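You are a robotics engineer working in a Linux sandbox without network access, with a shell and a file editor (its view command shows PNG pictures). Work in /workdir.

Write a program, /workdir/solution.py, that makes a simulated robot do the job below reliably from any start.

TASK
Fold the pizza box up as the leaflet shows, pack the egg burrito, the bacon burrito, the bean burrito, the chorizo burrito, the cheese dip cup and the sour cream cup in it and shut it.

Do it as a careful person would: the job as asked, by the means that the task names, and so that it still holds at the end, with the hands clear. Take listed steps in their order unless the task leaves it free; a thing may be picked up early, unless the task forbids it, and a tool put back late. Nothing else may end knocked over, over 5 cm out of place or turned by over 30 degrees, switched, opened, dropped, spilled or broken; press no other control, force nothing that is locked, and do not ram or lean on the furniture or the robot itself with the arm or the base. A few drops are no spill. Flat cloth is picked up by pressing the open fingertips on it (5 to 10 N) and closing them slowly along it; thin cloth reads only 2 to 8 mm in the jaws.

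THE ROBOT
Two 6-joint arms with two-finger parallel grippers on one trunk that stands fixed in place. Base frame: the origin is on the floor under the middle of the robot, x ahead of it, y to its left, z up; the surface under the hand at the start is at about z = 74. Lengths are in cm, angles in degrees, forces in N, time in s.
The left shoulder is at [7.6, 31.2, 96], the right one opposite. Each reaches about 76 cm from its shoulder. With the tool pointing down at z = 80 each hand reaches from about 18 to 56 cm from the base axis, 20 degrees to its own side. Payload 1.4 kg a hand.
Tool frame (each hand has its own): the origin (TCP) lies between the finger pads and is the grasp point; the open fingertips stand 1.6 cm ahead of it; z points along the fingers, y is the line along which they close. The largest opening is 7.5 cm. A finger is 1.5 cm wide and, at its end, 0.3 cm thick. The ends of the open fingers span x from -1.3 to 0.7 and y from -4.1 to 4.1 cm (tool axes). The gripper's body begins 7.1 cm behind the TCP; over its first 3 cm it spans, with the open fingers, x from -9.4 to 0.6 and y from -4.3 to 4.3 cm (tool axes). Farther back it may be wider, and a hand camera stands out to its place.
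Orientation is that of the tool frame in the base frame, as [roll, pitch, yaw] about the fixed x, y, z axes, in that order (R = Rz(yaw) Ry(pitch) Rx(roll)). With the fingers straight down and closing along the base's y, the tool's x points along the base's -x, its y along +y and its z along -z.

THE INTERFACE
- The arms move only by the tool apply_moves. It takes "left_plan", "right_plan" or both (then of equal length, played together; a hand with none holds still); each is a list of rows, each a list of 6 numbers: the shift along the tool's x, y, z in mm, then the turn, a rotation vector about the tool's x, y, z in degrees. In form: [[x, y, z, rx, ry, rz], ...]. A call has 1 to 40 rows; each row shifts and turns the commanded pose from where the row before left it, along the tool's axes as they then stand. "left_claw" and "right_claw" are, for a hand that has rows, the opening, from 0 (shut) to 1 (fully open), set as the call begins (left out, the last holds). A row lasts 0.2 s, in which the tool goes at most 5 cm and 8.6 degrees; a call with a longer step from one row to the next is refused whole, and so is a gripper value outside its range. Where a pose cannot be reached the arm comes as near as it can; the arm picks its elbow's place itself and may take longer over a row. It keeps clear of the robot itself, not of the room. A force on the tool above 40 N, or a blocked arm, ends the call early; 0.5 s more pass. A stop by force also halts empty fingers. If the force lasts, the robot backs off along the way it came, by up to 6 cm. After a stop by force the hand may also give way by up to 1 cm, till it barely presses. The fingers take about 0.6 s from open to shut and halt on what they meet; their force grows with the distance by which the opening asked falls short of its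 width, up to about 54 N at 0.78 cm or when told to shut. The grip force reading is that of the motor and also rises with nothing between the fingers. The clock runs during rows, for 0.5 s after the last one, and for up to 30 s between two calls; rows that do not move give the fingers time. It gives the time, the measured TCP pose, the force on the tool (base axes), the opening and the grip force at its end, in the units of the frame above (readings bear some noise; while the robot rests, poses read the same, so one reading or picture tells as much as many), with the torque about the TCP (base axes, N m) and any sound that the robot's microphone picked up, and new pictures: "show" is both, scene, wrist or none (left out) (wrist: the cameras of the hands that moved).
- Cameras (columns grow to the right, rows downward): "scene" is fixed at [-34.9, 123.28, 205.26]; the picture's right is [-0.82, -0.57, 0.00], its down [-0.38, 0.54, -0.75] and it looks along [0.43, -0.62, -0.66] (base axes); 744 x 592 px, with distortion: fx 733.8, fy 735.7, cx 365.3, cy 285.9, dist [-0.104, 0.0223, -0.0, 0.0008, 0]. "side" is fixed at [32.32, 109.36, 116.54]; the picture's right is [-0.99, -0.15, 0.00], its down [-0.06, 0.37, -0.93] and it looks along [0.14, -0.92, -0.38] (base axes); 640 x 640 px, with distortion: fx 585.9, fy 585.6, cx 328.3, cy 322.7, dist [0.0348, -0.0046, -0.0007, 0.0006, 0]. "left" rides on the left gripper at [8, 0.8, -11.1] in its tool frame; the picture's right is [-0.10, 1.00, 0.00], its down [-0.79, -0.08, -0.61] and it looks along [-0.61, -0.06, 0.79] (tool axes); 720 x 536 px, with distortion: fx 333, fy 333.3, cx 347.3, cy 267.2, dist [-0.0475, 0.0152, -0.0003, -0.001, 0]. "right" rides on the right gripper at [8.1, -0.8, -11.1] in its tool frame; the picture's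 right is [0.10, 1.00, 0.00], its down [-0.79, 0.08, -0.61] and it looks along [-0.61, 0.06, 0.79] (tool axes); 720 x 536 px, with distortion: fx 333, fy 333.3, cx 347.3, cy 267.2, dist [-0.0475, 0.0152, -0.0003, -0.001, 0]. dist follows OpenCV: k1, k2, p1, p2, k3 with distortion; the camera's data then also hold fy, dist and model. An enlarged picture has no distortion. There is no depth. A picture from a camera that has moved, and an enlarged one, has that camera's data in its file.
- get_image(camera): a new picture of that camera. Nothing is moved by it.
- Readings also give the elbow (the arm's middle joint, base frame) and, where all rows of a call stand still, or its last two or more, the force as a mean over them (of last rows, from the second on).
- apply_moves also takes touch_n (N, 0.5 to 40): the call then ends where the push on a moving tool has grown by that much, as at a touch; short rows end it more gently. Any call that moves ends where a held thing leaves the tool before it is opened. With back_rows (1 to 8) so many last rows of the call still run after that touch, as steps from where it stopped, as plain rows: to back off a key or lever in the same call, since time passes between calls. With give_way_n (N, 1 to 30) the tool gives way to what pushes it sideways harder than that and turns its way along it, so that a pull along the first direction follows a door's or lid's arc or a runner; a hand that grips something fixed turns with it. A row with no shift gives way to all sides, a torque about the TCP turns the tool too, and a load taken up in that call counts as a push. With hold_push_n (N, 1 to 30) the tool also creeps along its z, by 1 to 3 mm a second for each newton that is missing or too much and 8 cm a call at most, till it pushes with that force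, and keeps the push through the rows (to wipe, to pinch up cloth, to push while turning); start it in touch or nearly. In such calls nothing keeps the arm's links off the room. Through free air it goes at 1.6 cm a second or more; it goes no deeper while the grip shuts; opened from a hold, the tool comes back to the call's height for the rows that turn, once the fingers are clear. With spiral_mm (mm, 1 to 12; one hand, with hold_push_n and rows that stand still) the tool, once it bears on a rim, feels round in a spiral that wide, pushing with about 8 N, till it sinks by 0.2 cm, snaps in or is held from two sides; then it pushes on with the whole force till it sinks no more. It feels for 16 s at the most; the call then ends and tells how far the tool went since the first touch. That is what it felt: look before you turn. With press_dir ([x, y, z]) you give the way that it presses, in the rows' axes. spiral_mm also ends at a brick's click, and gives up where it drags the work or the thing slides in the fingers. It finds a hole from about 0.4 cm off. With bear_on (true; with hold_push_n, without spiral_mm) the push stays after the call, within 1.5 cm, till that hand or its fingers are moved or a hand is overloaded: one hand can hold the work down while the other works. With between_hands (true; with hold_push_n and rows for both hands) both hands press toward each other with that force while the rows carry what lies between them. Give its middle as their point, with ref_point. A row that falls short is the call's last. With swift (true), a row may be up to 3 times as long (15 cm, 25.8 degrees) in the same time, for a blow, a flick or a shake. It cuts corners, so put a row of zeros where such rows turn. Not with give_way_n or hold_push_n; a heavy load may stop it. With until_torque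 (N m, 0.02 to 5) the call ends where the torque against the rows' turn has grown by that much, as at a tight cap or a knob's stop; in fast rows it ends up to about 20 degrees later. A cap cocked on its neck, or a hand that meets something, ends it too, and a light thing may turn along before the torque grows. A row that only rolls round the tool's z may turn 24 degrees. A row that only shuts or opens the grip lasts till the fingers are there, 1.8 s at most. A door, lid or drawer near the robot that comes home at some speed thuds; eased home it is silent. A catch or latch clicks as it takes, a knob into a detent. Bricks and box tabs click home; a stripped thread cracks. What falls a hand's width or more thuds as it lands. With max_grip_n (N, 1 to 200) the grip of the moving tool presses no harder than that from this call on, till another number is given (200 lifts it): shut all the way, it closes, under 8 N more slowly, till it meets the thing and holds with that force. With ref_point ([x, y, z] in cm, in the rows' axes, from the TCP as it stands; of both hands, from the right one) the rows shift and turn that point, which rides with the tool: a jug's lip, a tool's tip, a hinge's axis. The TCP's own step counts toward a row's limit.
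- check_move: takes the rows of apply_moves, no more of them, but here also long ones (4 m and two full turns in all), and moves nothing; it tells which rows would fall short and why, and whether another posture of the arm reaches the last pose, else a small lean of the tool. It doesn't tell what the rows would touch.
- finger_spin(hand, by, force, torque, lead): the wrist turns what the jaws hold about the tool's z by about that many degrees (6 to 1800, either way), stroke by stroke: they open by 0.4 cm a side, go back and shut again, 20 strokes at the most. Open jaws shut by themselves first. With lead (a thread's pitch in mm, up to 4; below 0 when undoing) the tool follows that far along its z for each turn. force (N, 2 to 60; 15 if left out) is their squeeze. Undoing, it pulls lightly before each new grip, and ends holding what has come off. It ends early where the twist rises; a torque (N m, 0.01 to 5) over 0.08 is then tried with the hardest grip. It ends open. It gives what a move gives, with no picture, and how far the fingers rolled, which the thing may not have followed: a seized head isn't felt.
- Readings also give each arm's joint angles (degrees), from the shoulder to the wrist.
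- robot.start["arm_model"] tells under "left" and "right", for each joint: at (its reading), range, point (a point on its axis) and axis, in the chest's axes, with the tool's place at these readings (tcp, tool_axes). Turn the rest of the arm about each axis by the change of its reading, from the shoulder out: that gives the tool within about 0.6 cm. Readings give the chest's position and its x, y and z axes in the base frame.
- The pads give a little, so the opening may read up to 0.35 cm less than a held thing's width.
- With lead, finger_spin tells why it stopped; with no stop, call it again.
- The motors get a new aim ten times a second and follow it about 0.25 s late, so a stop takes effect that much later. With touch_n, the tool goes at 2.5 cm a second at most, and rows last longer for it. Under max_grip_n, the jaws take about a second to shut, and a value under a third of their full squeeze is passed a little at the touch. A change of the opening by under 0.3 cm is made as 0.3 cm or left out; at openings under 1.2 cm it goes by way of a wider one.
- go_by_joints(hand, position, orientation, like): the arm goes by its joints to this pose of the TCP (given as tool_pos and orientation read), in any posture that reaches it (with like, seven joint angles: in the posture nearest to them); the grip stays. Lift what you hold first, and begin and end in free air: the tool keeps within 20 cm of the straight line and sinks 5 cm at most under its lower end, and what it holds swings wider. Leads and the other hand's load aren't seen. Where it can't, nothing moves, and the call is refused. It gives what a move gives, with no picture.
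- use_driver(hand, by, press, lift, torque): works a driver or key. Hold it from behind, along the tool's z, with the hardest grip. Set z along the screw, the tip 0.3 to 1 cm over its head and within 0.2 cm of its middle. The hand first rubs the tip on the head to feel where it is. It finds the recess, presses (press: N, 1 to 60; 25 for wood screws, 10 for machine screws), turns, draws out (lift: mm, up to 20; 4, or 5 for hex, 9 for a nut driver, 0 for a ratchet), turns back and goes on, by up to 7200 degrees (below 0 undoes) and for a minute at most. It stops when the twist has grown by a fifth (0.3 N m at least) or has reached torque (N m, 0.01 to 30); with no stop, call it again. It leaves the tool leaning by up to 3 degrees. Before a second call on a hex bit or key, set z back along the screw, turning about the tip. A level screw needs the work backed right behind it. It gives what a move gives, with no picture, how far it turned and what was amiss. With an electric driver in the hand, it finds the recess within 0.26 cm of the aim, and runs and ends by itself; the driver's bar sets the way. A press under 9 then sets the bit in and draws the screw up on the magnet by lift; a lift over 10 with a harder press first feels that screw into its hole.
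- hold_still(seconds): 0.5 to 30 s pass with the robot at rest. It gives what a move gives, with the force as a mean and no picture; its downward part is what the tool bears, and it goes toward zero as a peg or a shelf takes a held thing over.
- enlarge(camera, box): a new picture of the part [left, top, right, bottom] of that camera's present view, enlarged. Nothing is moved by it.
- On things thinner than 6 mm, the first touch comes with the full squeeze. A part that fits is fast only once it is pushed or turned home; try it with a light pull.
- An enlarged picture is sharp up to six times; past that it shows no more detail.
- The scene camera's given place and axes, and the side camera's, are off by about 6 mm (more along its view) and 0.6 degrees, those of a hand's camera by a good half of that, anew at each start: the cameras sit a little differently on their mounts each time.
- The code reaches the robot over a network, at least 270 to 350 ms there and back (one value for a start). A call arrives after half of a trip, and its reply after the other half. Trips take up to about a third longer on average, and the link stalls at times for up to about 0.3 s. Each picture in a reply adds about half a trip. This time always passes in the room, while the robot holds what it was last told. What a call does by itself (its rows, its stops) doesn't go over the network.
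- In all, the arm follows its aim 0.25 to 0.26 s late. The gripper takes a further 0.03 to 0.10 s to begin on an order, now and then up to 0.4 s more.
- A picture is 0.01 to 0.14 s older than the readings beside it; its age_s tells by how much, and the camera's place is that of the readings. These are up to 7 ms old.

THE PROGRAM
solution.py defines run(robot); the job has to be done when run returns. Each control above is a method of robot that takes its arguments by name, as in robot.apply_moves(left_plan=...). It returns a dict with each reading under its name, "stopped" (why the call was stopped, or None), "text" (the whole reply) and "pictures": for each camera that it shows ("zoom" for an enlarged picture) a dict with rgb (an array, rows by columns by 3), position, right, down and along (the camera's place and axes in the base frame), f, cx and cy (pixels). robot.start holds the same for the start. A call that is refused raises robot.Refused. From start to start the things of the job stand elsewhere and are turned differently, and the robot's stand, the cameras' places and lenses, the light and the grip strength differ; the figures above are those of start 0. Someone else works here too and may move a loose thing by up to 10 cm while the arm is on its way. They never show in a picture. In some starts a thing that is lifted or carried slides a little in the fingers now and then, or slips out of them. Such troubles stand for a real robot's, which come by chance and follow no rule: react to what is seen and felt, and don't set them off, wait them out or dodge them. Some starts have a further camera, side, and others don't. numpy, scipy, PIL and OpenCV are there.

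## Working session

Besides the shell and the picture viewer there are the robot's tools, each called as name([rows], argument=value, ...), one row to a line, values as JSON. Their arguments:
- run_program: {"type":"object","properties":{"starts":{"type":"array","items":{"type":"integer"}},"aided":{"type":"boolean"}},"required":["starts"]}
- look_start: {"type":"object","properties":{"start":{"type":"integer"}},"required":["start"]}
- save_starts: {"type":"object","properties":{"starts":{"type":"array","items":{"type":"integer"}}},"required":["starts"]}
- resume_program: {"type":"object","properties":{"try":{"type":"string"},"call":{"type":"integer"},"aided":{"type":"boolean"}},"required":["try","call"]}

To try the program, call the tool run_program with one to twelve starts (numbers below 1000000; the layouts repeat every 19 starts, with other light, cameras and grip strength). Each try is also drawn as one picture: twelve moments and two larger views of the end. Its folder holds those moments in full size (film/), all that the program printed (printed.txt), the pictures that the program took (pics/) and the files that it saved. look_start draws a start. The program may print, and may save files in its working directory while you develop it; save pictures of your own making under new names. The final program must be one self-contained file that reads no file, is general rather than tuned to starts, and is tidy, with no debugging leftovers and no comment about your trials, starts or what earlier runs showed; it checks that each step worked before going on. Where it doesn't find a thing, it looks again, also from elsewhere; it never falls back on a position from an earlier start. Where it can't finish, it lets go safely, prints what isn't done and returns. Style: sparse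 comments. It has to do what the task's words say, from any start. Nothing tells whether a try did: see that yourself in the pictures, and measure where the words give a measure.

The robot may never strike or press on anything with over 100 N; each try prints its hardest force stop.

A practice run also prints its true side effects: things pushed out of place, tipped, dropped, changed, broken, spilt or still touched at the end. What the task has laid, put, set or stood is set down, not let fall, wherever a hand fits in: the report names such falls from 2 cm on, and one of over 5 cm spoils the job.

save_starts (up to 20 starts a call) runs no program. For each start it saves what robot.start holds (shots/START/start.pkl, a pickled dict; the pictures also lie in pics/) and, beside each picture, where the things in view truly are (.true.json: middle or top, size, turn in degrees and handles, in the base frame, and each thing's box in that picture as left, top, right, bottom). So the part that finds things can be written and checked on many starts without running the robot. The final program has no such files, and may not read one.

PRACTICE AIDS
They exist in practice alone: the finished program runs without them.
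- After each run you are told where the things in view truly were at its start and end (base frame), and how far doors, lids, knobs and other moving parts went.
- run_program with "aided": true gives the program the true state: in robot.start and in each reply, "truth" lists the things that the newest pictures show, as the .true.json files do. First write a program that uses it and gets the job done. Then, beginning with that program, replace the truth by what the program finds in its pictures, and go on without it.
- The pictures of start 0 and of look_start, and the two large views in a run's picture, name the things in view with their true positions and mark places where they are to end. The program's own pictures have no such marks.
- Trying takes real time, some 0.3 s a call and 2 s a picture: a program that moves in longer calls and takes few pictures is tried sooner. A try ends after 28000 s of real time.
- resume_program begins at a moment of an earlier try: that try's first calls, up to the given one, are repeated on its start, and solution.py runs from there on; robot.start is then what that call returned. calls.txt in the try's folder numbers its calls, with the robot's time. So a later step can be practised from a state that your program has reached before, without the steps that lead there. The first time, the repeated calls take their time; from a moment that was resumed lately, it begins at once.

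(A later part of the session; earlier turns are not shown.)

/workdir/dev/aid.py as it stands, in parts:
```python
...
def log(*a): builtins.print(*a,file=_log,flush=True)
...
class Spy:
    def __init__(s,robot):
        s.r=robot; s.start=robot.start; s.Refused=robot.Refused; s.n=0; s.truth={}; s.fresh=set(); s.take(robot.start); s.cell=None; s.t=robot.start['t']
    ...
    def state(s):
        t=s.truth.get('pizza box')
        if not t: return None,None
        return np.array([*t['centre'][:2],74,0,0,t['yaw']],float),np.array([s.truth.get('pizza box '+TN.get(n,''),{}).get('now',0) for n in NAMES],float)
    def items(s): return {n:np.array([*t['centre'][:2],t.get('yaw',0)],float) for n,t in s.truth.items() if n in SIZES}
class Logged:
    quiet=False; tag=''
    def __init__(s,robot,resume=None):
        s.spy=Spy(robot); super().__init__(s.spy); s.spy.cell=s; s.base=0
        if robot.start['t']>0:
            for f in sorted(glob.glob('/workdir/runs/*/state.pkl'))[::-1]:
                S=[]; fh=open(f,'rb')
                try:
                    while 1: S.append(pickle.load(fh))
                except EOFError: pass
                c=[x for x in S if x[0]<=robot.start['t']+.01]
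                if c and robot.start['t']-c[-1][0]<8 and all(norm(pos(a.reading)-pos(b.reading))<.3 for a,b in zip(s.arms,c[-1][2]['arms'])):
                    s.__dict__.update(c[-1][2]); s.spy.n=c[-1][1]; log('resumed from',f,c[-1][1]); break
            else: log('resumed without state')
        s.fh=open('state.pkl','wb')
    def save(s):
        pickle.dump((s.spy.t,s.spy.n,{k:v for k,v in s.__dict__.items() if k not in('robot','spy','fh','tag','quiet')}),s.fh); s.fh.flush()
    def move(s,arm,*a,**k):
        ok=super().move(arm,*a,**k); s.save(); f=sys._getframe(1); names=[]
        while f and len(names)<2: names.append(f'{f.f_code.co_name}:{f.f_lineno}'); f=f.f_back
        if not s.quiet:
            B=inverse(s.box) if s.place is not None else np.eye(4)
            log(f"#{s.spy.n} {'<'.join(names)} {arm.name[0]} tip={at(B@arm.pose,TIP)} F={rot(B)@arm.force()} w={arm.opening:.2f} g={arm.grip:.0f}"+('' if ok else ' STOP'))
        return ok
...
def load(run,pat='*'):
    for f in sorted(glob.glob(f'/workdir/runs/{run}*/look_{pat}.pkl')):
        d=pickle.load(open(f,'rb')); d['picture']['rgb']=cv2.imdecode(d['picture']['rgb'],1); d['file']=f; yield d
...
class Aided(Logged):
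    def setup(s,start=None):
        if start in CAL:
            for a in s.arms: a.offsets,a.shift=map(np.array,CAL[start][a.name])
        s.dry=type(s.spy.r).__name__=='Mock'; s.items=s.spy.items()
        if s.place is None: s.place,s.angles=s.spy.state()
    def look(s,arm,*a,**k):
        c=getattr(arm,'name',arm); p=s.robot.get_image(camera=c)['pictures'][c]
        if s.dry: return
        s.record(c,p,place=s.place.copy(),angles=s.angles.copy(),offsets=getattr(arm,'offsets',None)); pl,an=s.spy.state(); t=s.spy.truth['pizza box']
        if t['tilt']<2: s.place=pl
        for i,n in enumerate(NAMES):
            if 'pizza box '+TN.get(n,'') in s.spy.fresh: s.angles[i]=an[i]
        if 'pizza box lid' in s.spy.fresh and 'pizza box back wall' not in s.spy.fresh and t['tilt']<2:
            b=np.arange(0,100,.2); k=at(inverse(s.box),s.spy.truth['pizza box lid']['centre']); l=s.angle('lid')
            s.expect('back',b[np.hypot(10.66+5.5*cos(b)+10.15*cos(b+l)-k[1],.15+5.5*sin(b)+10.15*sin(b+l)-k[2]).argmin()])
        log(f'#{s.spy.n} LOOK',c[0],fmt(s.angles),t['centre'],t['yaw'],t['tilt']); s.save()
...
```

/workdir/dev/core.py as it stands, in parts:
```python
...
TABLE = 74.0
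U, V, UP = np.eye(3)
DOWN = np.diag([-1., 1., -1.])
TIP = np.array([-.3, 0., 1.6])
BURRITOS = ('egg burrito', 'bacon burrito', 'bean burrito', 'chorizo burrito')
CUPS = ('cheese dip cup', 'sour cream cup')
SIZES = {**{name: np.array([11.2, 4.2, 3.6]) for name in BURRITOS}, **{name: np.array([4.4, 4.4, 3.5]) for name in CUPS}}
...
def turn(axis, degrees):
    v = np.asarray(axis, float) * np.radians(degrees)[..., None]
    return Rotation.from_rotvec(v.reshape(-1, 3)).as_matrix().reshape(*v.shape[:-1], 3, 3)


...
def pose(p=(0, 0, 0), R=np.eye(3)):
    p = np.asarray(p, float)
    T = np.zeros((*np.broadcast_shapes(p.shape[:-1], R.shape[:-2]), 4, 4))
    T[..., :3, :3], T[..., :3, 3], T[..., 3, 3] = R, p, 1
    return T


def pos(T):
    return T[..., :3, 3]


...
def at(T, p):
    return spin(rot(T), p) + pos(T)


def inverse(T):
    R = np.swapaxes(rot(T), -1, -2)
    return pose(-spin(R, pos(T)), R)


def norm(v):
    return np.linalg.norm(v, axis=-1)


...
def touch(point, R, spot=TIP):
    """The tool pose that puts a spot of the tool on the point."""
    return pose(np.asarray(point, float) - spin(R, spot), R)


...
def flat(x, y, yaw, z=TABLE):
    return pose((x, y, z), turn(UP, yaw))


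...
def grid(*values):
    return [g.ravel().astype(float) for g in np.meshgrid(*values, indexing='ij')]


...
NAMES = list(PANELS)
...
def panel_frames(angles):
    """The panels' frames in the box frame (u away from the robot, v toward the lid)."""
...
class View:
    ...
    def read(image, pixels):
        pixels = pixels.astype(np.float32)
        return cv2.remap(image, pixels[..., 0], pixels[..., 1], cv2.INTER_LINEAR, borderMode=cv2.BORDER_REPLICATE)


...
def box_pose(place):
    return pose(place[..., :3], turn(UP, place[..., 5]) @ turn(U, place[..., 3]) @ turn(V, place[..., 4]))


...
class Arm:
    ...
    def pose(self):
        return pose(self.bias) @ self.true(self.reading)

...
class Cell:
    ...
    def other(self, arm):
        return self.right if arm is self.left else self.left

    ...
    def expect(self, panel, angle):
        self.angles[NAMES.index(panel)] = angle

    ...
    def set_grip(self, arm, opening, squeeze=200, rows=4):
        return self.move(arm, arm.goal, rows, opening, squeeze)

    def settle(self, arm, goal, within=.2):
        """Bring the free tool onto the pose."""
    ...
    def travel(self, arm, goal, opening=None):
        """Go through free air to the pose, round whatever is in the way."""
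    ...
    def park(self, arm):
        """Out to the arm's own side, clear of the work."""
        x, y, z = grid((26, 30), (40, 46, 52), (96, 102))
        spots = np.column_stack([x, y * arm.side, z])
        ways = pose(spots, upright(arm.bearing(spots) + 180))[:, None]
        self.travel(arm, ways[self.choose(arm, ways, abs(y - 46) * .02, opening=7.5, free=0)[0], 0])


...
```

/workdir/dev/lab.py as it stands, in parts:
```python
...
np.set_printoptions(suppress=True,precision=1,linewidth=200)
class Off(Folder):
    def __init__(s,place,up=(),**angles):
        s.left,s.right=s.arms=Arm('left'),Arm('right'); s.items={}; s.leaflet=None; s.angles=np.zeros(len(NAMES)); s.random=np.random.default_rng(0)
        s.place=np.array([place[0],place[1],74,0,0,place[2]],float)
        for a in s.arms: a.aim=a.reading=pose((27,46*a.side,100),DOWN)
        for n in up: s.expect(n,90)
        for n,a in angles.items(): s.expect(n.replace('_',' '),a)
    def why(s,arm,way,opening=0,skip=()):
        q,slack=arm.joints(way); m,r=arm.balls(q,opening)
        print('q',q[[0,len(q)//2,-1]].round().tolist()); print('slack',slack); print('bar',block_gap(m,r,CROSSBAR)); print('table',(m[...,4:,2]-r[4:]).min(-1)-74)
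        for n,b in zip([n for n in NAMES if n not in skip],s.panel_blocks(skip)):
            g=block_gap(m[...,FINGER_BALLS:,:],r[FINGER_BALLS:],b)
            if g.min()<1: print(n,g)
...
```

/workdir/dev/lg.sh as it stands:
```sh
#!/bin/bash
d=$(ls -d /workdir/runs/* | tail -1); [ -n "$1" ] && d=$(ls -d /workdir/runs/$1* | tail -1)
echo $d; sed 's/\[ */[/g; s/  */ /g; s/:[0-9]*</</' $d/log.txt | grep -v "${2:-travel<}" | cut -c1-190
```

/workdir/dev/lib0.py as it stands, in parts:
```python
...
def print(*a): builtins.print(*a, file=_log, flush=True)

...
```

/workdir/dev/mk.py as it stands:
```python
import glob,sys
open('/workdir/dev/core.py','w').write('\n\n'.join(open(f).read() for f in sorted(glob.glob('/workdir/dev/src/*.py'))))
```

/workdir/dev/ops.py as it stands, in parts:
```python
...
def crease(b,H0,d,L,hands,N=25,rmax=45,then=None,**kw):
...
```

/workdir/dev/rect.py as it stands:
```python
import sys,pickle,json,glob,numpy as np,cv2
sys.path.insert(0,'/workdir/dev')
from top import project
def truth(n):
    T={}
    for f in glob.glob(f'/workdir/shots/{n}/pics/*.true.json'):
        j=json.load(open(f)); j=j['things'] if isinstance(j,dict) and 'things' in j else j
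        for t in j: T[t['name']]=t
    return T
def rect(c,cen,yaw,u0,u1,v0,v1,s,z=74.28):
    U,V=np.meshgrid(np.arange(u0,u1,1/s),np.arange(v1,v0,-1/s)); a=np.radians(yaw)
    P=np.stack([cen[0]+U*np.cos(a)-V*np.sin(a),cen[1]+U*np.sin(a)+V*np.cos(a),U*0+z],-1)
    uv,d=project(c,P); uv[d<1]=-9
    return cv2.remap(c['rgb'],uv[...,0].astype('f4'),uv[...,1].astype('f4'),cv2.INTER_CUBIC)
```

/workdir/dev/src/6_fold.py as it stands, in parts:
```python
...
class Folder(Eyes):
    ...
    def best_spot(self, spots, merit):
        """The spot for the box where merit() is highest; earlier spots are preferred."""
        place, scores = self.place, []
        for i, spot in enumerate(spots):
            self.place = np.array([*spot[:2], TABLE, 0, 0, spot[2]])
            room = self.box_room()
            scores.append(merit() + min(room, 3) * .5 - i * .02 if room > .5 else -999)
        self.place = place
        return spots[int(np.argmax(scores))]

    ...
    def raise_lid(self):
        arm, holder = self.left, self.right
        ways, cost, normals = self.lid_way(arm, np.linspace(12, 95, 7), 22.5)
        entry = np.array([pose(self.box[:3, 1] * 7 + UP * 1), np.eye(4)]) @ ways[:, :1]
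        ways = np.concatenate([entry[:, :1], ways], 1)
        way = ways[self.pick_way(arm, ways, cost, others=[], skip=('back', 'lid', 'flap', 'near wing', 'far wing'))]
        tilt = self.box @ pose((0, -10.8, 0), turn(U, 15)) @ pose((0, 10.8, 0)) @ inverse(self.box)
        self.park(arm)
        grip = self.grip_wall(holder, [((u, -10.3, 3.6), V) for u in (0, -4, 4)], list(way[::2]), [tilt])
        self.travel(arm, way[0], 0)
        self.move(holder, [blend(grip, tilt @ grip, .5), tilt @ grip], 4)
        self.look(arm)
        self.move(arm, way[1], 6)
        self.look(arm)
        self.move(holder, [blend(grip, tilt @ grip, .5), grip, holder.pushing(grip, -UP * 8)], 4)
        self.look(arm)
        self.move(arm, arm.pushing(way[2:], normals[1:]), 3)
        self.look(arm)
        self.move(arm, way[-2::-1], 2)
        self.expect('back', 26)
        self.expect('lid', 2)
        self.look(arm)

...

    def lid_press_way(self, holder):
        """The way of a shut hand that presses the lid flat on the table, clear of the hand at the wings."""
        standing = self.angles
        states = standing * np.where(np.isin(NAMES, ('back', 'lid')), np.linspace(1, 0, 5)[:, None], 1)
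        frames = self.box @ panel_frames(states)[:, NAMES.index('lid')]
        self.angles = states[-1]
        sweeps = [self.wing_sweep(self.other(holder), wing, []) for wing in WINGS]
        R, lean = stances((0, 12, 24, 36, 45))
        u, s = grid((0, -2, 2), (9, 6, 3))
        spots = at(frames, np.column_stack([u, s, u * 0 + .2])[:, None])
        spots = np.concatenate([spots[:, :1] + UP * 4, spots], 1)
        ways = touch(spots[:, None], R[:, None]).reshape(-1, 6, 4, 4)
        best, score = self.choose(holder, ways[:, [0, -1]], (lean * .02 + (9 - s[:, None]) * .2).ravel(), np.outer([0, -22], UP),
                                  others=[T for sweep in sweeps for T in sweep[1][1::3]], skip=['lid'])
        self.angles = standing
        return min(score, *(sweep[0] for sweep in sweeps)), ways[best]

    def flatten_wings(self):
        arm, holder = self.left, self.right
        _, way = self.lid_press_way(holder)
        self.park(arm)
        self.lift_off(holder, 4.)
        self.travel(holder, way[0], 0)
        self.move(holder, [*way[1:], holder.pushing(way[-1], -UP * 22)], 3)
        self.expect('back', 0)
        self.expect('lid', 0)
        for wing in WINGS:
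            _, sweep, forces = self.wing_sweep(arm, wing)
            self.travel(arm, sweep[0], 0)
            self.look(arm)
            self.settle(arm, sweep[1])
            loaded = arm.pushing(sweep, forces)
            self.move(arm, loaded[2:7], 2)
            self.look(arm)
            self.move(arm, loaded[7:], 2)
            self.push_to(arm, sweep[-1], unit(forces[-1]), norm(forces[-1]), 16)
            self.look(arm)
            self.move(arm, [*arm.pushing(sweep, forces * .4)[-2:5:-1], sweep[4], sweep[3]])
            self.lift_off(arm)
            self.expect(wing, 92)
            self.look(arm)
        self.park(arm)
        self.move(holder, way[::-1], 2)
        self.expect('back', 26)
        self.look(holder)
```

```bash
cd /workdir; dev/lg.sh 066 'travel<\|pinch_fold\|choose p' | sed 's/fs=.*inner=[0-9]*//' | tail -48; dev/m 066 95:200
```

```text
 spot [38.9 -10.1 -1. ]
#68 carry<lid_edges:781 r tip=[3.5 -14.6 2.1] F=[-0.3 0.8 -9.4] w=0.88 g=39
#69 LOOK r  back=19 nw=52 [39.0, -10.4, 74.4] -1.0 1
#71 LOOK l  back=18 nw=52 [39.0, -10.4, 74.3] -1.0 1
#74 LOOK l  back=9 lid=8 fw=39 nw=52 [39.0, -10.6, 74.3] 0.0 1
#76 LOOK l  back=14 lid=5 fw=100 nw=52 [38.9, -10.8, 74.3] 1.0 1
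#80 LOOK l  back=14 lid=5 fw=51 nw=52 [39.0, -10.8, 74.3] 1.0 1
 spot [39. -10.8 1. ]
#82 LOOK l  back=15 lid=2 fw=51 nw=52 [38.9, -10.7, 74.3] 0.0 1
#85 LOOK l  back=16 lid=2 fw=51 nw=52 flap=2 [38.9, -10.7, 74.3] 0.0 1
#87 LOOK l  back=15 lid=4 fw=51 nw=52 flap=105 [39.0, -10.7, 74.3] 0.0 1
#91 LOOK l  back=16 lid=2 fw=51 nw=52 flap=54 [38.9, -10.7, 74.3] 1.0 1
 choose wing_sweep l 1.6 z=[-0.17, -0.3, -0.94] x=[-0.03, 0.95, -0.3]
 choose wing_sweep l 2.7 z=[0.25, -0.43, -0.87] x=[-0.97, -0.06, -0.25]
 choose lid_press_way r 0.3 z=[0.0, 0.41, -0.91] x=[-1.0, 0.0, 0.0]
#93 lift_off<flatten_wings:920 r tip=[0.6 -10.7 3.3] F=[0.3 0.9 -7.1] w=0.88 g=39
#94 set_grip<lift_off:724 r tip=[0.8 -10.6 3.6] F=[0.2 1. -8.9] w=3.98 g=0
#95 lift_off<flatten_wings:920 r tip=[0.7 -10.7 9.6] F=[0. 1. -8.5] w=3.98 g=0
#97 flatten_wings<run:12 r tip=[1.5 17.2 -0.2] F=[-0.6 3. -22.2] w=0.00 g=42
 choose wing_sweep l 1.6 z=[-0.17, -0.3, -0.94] x=[-0.03, 0.95, -0.3]
#99 LOOK l  back=11 fw=51 nw=52 flap=54 [39.8, -11.8, 76.2] 4.0 11
#100 settle<flatten_wings:929 l tip=[-15.7 29.7 1.5] F=[0.2 0.4 4.1] w=0.00 g=39
#101 settle<flatten_wings:929 l tip=[-15.8 29.7 1.6] F=[0.7 0.6 5.5] w=0.00 g=39
#102 settle<flatten_wings:929 l tip=[-15.2 29.4 1.9] F=[0.3 0.5 3.2] w=0.00 g=39
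#103 settle<flatten_wings:929 l tip=[-15.6 29.6 2. ] F=[-0.1 0.2 0.3] w=0.00 g=40
#104 flatten_wings<run:12 l tip=[-8.8 29.6 3.6] F=[4.7 0.3 1. ] w=0.00 g=39
#105 LOOK l  back=11 fw=51 nw=115 flap=54 [39.7, -11.8, 76.2] 3.0 11
#106 flatten_wings<run:12 l tip=[-6.2 29.7 1.1] F=[1.6 0.2 -5.9] w=0.00 g=39
#107 LOOK l  back=11 fw=51 nw=172 flap=54 [39.7, -11.8, 76.2] 3.0 11
#108 flatten_wings<run:12 l tip=[-12.7 29.7 3.1] F=[-0.2 -0.3 -2.1] w=0.00 g=39
#109 lift_off<flatten_wings:937 l tip=[-12.8 29.7 3.3] F=[-0.3 -0.1 -2. ] w=0.00 g=39
#110 lift_off<flatten_wings:937 l tip=[-12.5 29.4 9.4] F=[-0.3 0.1 -1.7] w=0.00 g=39
#111 LOOK l  back=11 fw=51 nw=91 flap=54 [39.7, -11.8, 76.2] 3.0 11
 choose wing_sweep l 2.7 z=[0.17, -0.3, -0.94] x=[-0.98, -0.03, -0.17]
#113 LOOK l  back=11 fw=51 nw=91 flap=54 [39.7, -11.8, 76.2] 3.0 11
#114 settle<flatten_wings:929 l tip=[15.7 29. 5.7] F=[-0. -0.2 -0.1] w=0.00 g=39
#115 settle<flatten_wings:929 l tip=[15.6 29. 5.5] F=[-0. -0.1 0.1] w=0.00 g=39
#116 flatten_wings<run:12 l tip=[5.1 29. 6.5] F=[0. -0. -0.2] w=0.00 g=39
#117 LOOK l  back=11 fw=51 nw=91 flap=54 [39.7, -11.8, 76.2] 3.0 11
#118 flatten_wings<run:12 l tip=[2.8 31.1 2.8] F=[-0.1 -0.3 -1.2] w=0.00 g=39
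#119 LOOK l  back=11 fw=51 nw=91 flap=54 [39.7, -11.8, 76.2] 3.0 11
#120 flatten_wings<run:12 l tip=[12.7 28.7 7. ] F=[-0. -0.1 -0.6] w=0.00 g=39
#121 lift_off<flatten_wings:937 l tip=[12.9 28.7 7.3] F=[0.2 -0.2 -1. ] w=0.00 g=39
#122 lift_off<flatten_wings:937 l tip=[12.8 28.7 13.2] F=[-0. -0.1 -0.6] w=0.00 g=39
#123 LOOK l  back=11 fw=51 nw=91 flap=54 [39.7, -11.8, 76.2] 3.0 11
#125 flatten_wings<run:12 r tip=[2.7 18.9 9.1] F=[0.5 3.3 -4.9] w=0.00 g=42
#126 LOOK r  back=11 fw=51 nw=91 flap=54 [39.8, -11.9, 74.1] 3.0 0
#127 LOOK s  back=11 fw=51 nw=91 flap=54 [39.8, -11.9, 74.1] 3.0 0
/workdir/runs/066_start10 10
```

View /tmp/a.png

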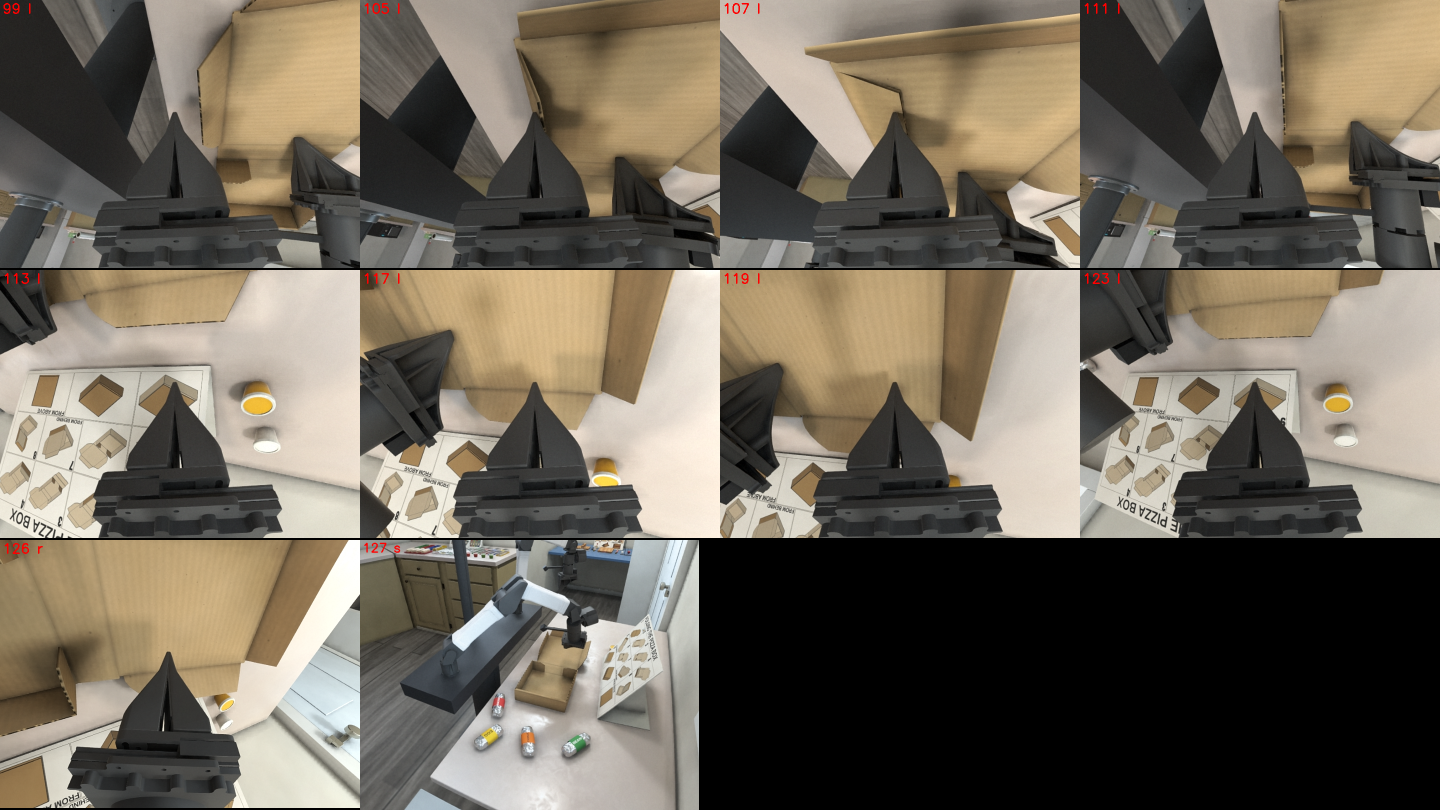

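```bash
cd /workdir; cat > /tmp/pk.py <<'E'
import numpy as np,itertools,sys
from scipy.optimize import minimize
rng=np.random.default_rng(int(sys.argv[1]))
T=np.linspace(-1,1,9)
def shapes(x,kind):
    u,v,a=x; d=np.array([np.cos(a),np.sin(a)]); n=np.array([-d[1],d[0]]); c=np.array([u,v])
    if kind=='b': body=[(c+d*t*3.9+n*s*.4,1.7) for t in T for s in(-1,1)]; h=2.1
    else: body=[(c,2.2)]; h=2.2
    fin=[(c+n*s*(h+.25+.3)+d*t,.35) for s in(-1,1) for t in(-.9,0,.9)]
    top=[(c+n*s*(h+.25+1.4)+d*t,0.) for s in(-1,1) for t in(-1.5,1.5)]
    f=lambda L:(np.array([p for p,r in L]),np.array([r for p,r in L]))
    return f(body),f(fin),f(top)
def gaps(X,order):
    S=[shapes(x,k) for x,k in zip(X.reshape(-1,3),order)]; g=[]
    def pair(a,b): return (np.linalg.norm(a[0][:,None]-b[0],axis=-1)-a[1][:,None]-b[1]).min()
    for i,(b,f,t) in enumerate(S):
        p,r=b; g+=[(9.6-p[:,0]-r).min(),(9.6+p[:,0]-r).min(),(10.1-p[:,1]-r).min(),(p[:,1]-r+8.9).min()]
        p=t[0]; g+=[10.2-abs(p[:,0]).max(),10.3-p[:,1].max(),p[:,1].min()+9.9]
        for j in range(i): g+=[pair(b,S[j][0]),pair(f,S[j][0])]
    return np.array(g)
res=[]
import time; t0=time.time()
while time.time()-t0<100:
    order=list('bbbbcc'); rng.shuffle(order)
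    X=np.column_stack([rng.uniform(-6,6,6),rng.uniform(-6,6,6),rng.integers(0,2,6)*np.pi/2+rng.normal(size=6)*.2]).ravel()
    r=minimize(lambda y:-y[-1],np.append(X,-2),constraints=dict(type='ineq',fun=lambda y:gaps(y[:-1],order)-y[-1]),method='SLSQP',options=dict(maxiter=50))
    res.append((gaps(r.x[:-1],order).min(),''.join(order),r.x[:-1].reshape(-1,3)*[1,1,57.3]))
res.sort(key=lambda t:-t[0]); print(len(res))
for c,o,x in res[:4]: print(round(c,2),o,(x+[0,0,0]).round(1).tolist())
E
python3 /tmp/pk.py 1 & python3 /tmp/pk.py 2; wait
```

```text
25
0.3 cbbbbc [[-7.1, -5.7, -2.9], [5.0, -3.5, -54.5], [-1.7, -4.0, 144.0], [5.4, 4.5, -61.5], [-3.1, 3.4, 196.8], [-5.0, 7.6, -86.6]]
0.21 bbbbcc [[-6.2, -3.1, 90.0], [5.6, 4.5, -62.8], [-0.8, -3.1, 105.9], [-3.9, 6.1, 20.2], [3.1, -0.5, 18.0], [5.1, -5.8, 0.0]]
0.2 cbbcbb [[7.2, 3.9, -0.0], [3.4, -3.1, 47.1], [-4.1, 6.0, 28.7], [7.2, -5.6, -21.4], [1.2, 2.5, 59.3], [-6.0, -3.1, 74.6]]
0.15 ccbbbb [[-7.3, 5.9, -12.3], [-1.0, -2.4, 10.1], [-6.3, -2.8, 90.0], [-0.3, 3.5, 131.9], [6.0, 4.5, -69.5], [3.9, -5.4, 19.7]]
26
0.35 bcbbcb [[-5.0, 4.6, 54.8], [7.1, -4.4, 18.8], [3.8, 5.9, 24.4], [1.1, -3.1, 67.4], [7.1, 1.5, -21.4], [-5.0, -3.4, 55.7]]
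0.28 bbccbb [[-2.9, -2.8, -46.2], [-4.5, 5.1, 136.4], [-0.1, 7.2, 69.4], [-5.8, -6.4, -119.5], [4.2, -2.5, -48.5], [5.8, 4.3, 111.2]]
0.14 bccbbb [[-3.9, -0.2, 162.2], [5.4, -4.3, 96.2], [-6.2, 5.2, 90.0], [-3.9, -5.8, 166.6], [6.0, 4.5, 110.5], [-0.2, 5.0, 130.7]]
0.1 bbcbbc [[6.4, 4.4, 90.0], [-4.1, 6.2, 26.0], [1.6, -6.6, 82.4], [1.0, -1.4, -26.3], [-6.2, -3.2, 98.0], [1.0, 3.5, 86.3]]
```

```bash
cd /workdir; python3 - <<'E'
p='/workdir/dev/aid.py'; s=open(p).read()
a=s.index("    def __init__(s,robot,resume=None):"); b=s.index("    def save(s):")
s=s[:a]+'''    def __init__(s,robot,resume=None):
        s.spy=Spy(robot); s.old=None
        if robot.start['t']>0:
            for f in sorted(glob.glob('/workdir/runs/*/state.pkl'))[::-1]:
                S=[]; fh=open(f,'rb')
                try:
                    while 1: S.append(pickle.load(fh))
                except EOFError: pass
                c=[x for x in S if x[0]<=robot.start['t']+.06]
                if c and robot.start['t']-c[-1][0]<8 and all(norm(robot.start[b.name+'_tool_pos']-pos(b.reading))<.3 for b in c[-1][2]['arms']):
                    s.old=c[-1]; log('resumed from',f,c[-1][1]); break
            else: log('resumed without state')
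        super().__init__(s.spy); s.spy.cell=s
        if s.old:
            for a,b in zip(s.arms,s.old[2]['arms']): b.__dict__={**a.__dict__,**b.__dict__}
            s.__dict__.update(s.old[2])
        s.spy.n+=resume or 0
        s.fh=open('state.pkl','wb')
    def take_over(s,arm):
        if not s.old or hasattr(s,'fh'): super().take_over(arm)
'''+s[b:]
s=s.replace("not in('robot','spy','fh','tag','quiet')","not in('robot','spy','fh','tag','quiet','old')")
s=s.replace("""        if t['tilt']<2: s.place=pl
""","""        if t['tilt']<2: s.place=pl
        elif s.angle('back')<s.angle('lid')+20 and abs(s.place[3])>1:
            s.place=pl; s.place[3]=-t['tilt']; s.place[2]=t['centre'][2]-.15
        s.items.update({n:x for n,x in s.spy.items().items() if n in s.spy.fresh and n in s.items})
""")
s=s.replace("s.items=s.spy.items()\n","s.items=s.items or s.spy.items()\n")
open(p,'w').write(s)
p='/workdir/dev/src/6_fold.py'; s=open(p).read()
s=s.replace("""        standing = self.angles
        states = standing * np.where(np.isin(NAMES, ('back', 'lid')), np.linspace(1, 0, 5)[:, None], 1)
        frames = self.box @ panel_frames(states)[:, NAMES.index('lid')]
        self.angles = states[-1]
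""","""        place, slope = self.place, self.angle('back') + self.angle('lid')
        frames = np.array([box_pose(self.rocked(slope * share)) for share in np.linspace(0, 1, 5)])
        frames = frames @ panel_frames(self.angles)[NAMES.index('lid')]
        self.place = self.rocked(slope)
""").replace("        self.angles = standing\n","        self.place = place\n")
s=s.replace("""        self.expect('back', 0)
        self.expect('lid', 0)
""","""        self.place = self.rocked(self.angle('back') + self.angle('lid'))
""").replace("""        self.expect('back', 26)
        self.look(holder)""","""        self.place = self.rocked(self.place[3])
        self.look(holder)""")
s=s.replace("""    def lid_press_way(""","""    def rocked(self, degrees):
        \"\"\"The box's place once the tray has tipped back about its rear crease.\"\"\"
        tipped = self.box @ pose(V * 10.66, turn(U, -degrees)) @ pose(V * -10.66)
        return np.array([*pos(tipped), self.place[3] - degrees, *self.place[4:]])

    def lid_press_way(""")
open(p,'w').write(s)
E
cat > dev/src/7_pack.py <<'E'
# ---------------------------------------------------------------- packing and shutting

# Where each thing goes in the box frame: u, v, turn.
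BERTHS = dict(zip(BURRITOS + CUPS, [(-2.9, 7.7, 0), (-2.9, 3., 0), (-2.9, -1.7, 0), (-2.9, -6.3, 0), (6., 4.2, 0), (6., -3.6, 0)]))


def grasps(name):
    """Tool poses on a thing that stands at the origin, and what speaks against each."""
    heading, pitch, roll = grid(range(0, 360, 180 if name in BURRITOS else 15), range(-48, 49, 8), (0, -10, 10, -20, 20, -30, 30))
    R = turn(UP, heading) @ turn(U, roll) @ turn(V, pitch) @ DOWN
    height = 1.9 + abs(roll) * .02 + abs(pitch) * .004
    return touch(np.outer(height, UP), R, TIP * .55), abs(pitch) * .03 + abs(roll) * .09


class Packer(Folder):
    """Moving the food and shutting the box on it."""

    def handling(self, arm, name, spot, berth=False):
        """Every grasp of the thing with its score for taking it up, or setting it down, at the spot."""
        holds, cost = grasps(name)
        ways = pose(np.outer([8 if berth else 5, 0], UP)) @ flat(*spot, TABLE + (.9 if berth else 0)) @ holds[:, None]
        room = self.room(arm, ways, 4.7 if berth else 6.2, skip=[name], free=6 if berth else 0).min(1)
        return np.minimum(room, 1.5) - cost + np.where(room < 0, room * 10 - 30, 0)

    def transfer(self, arm, name, spot, berth=False):
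        holds = grasps(name)[0]
        turns = (0, 180) if name in BURRITOS else range(0, 360, 30)
        taking = self.handling(arm, name, self.items[name])
        scores = np.array([taking + self.handling(arm, name, spot + UP * extra, berth) for extra in turns])
        extra, best = np.unravel_index(scores.argmax(), scores.shape)
        print(name, arm.name, scores.max(), holds[best, :3, 2], holds[best, :3, 0])
        hold, spot = holds[best], spot + UP * turns[extra]
        self.travel(arm, pose(UP * 5) @ flat(*self.items[name]) @ hold, 6.4)
        self.look(arm)
        grip = flat(*self.items[name]) @ hold
        self.move(arm, pose(UP * 2.5) @ grip)
        self.settle(arm, grip)
        self.move(arm, arm.goal, 9, 0, 5.5)
        del self.items[name]
        middles = np.outer((-3.5, 0, 3.5) if name in BURRITOS else (0,), U) + UP * 1.9
        arm.load = np.column_stack([at(inverse(hold), middles), np.full(len(middles), 2.2)])
        self.move(arm, pose(UP * 4) @ grip, 4)
        self.look(arm)
        end = flat(*spot, TABLE + (.9 if berth else .1)) @ hold
        self.travel(arm, pose(UP * (7 if berth else 3)) @ end)
        self.look(arm)
        self.settle(arm, pose(UP * 3) @ end)
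        self.move(arm, pose(UP * -3) @ arm.goal, 5)
        arm.load = None
        self.set_grip(arm, arm.opening + (.7 if berth else 2))
        self.move(arm, pose(UP * 7) @ arm.goal, 4)
        self.items[name] = spot
        self.look(arm)

    def pack(self):
        for name, (u, v, angle) in BERTHS.items():
            spot = np.array([*at(self.box, (u, v, 0))[:2], self.place[5] + angle])
            arm = max(self.arms, key=lambda a: self.handling(a, name, self.items[name]).max())
            self.park(self.other(arm))
            self.transfer(arm, name, spot, True)
E
python3 dev/mk.py; sed -i 's/class Off(Folder)/class Off(Packer)/' dev/lab.py
cat > /tmp/t.py <<'E'
from lab import *
from rect import truth
for n in range(19):
    T=truth(str(n)); s=Off((39,-10,0)); s.place=None
    s.items={k:np.array([*t['centre'][:2],t.get('yaw',0)]) for k,t in T.items() if k in SIZES}
    o=[]
    for k,x in s.items.items():
        sc=[s.handling(a,k,x) for a in s.arms]; i=int(np.argmax([c.max() for c in sc])); h=grasps(k)[0][sc[i].argmax()]
        o.append(f"{k[:3]}({x[0]:.0f},{x[1]:.0f}){'lr'[i]}{sc[i].max():.1f}")
    print(n,*o,[ (k,t['centre'][:2]) for k,t in T.items() if 'leaflet' in k][:1])
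E
dev/py /tmp/t.py
```

```text
0 egg(50,-29)r1.5 bac(33,-22)r1.5 bea(69,-12)r0.1 cho(71,-29)r-3.6 che(69,50)l0.1 sou(44,63)l1.5 []
1 egg(43,-31)r1.5 bac(28,-34)r1.5 bea(59,-34)r0.6 cho(58,-18)r1.0 che(51,25)l1.5 sou(51,44)l1.5 []
2 egg(40,-36)r1.5 bac(45,-22)r1.5 bea(63,-7)r0.1 cho(73,-19)r-52.7 che(62,46)l0.5 sou(51,52)l1.5 []
3 egg(24,-49)r1.5 bac(34,-45)r-0.6 bea(41,-39)r-0.6 cho(56,-41)r1.3 che(50,36)l1.5 sou(40,38)l1.5 []
4 egg(31,-31)r1.5 bac(36,-43)r1.5 bea(54,-33)r1.5 cho(64,-29)r-0.9 che(68,34)l0.3 sou(60,41)l0.8 []
5 egg(30,-45)r1.5 bac(24,-33)r0.4 bea(41,-36)r1.5 cho(52,-30)r1.5 che(56,22)l1.5 sou(54,46)l1.3 []
6 egg(18,-53)r0.8 bac(26,-44)r1.5 bea(35,-47)r1.5 cho(51,-46)r1.3 che(55,24)l1.5 sou(51,36)l1.5 []
7 egg(35,-34)r1.5 bac(50,-42)r1.5 bea(68,-19)r0.1 cho(66,-36)r-0.5 che(51,45)l1.5 sou(59,45)l0.8 []
8 egg(25,-37)r1.5 bac(62,-31)r0.5 bea(45,-37)r1.5 cho(58,7)l-0.3 che(35,50)l1.5 sou(37,39)l1.5 []
9 egg(34,-23)r1.5 bac(40,-35)r1.5 bea(54,-26)r1.5 cho(67,-27)r-1.2 che(55,55)l0.8 sou(66,40)l0.3 []
10 egg(31,-44)r1.5 bac(26,-30)r1.5 bea(59,-36)r1.3 cho(43,-40)r1.5 che(62,28)l0.8 sou(72,32)l-0.2 []
11 egg(34,-32)r1.5 bac(52,-32)r1.5 bea(65,-30)r0.1 cho(65,-11)r-1.2 che(60,50)l0.5 sou(44,56)l1.5 []
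12 egg(23,-27)r0.7 bac(33,-33)r1.5 bea(46,-33)r1.5 cho(54,-26)r1.5 che(60,47)l0.6 sou(42,47)l1.5 []
13 egg(24,-36)r-0.3 bac(35,-40)r1.4 bea(44,-43)r1.3 cho(62,-26)r0.5 che(42,43)l1.5 sou(58,44)l1.0 []
14 egg(34,-44)r1.5 bac(41,-57)r1.5 bea(49,-40)r1.5 cho(70,-34)r-1.5 che(46,42)l1.5 sou(69,14)l0.1 []
15 egg(63,-36)r-0.5 bac(38,-47)r1.5 bea(35,-37)r1.5 cho(55,-33)r0.5 che(68,30)l0.3 sou(55,25)l1.5 []
16 egg(39,-43)r1.5 bac(50,-48)r1.5 bea(60,-43)r0.4 cho(70,-31)r-2.0 che(47,41)l1.5 sou(67,33)l0.3 []
17 egg(23,-44)r1.5 bac(38,-48)r1.5 bea(50,-53)r1.0 cho(52,-39)r1.3 che(58,-4)r0.5 sou(39,38)l1.5 []
18 egg(23,-50)r1.3 bac(33,-41)r1.5 bea(63,-43)r0.3 cho(44,-45)r1.5 che(48,42)l1.5 sou(47,24)l1.5 []
```

```bash
cd /workdir; ls; ls dev dev/src; wc -l dev/src/*.py dev/*.py; cat solution.py
```

```text
dev
log.txt
pics
runs
shots
solution.py
start0
dev:
__pycache__
aid.py
chk.py
core.py
dry.py
fitc.py
fitk.py
kin.py
lab.py
lg.sh
lib0.py
log.txt
m
mk.py
mont.py
ops.py
py
rect.py
src
text.txt
top.py
viz.py

dev/src:
1_geom.py
2_vision.py
3_arm.py
4_cell.py
5_eyes.py
6_fold.py
7_pack.py
   144 dev/src/1_geom.py
   168 dev/src/2_vision.py
   149 dev/src/3_arm.py
   192 dev/src/4_cell.py
     2 dev/src/5_eyes.py
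   282 dev/src/6_fold.py
    60 dev/src/7_pack.py
    97 dev/aid.py
    10 dev/chk.py
  1009 dev/core.py
    30 dev/dry.py
    50 dev/fitc.py
    18 dev/fitk.py
    22 dev/kin.py
    19 dev/lab.py
   211 dev/lib0.py
     2 dev/mk.py
    14 dev/mont.py
   282 dev/ops.py
    14 dev/rect.py
    20 dev/top.py
    33 dev/viz.py
  2828 total
import sys; sys.path.insert(0,'/workdir/dev')
from aid import *
class J(Aided,Folder): pass
def run(robot):
    s=J(robot); s.setup(10)
    s.leaflet=(flat(61.2,-0.7,7)@pose(R=turn(V,-60))@pose((15.5,0,0)),np.array([15.5,21.3,.3]))
    if s.dry:
        s.leaflet=(flat(61.2,-0.7,7)@pose(R=turn(V,-60))@pose((15.5,0,0)),np.array([15.5,21.3,.3]))
        for n in ('far side','near side','far front ear','near front ear','front','top','inner','far back ear','near back ear'): s.expect(n,90)
        s.raise_lid()
    s.expect('back',22); s.expect('lid',2)
    s.lid_edges(); s.flatten_wings(); s.look('scene')
```

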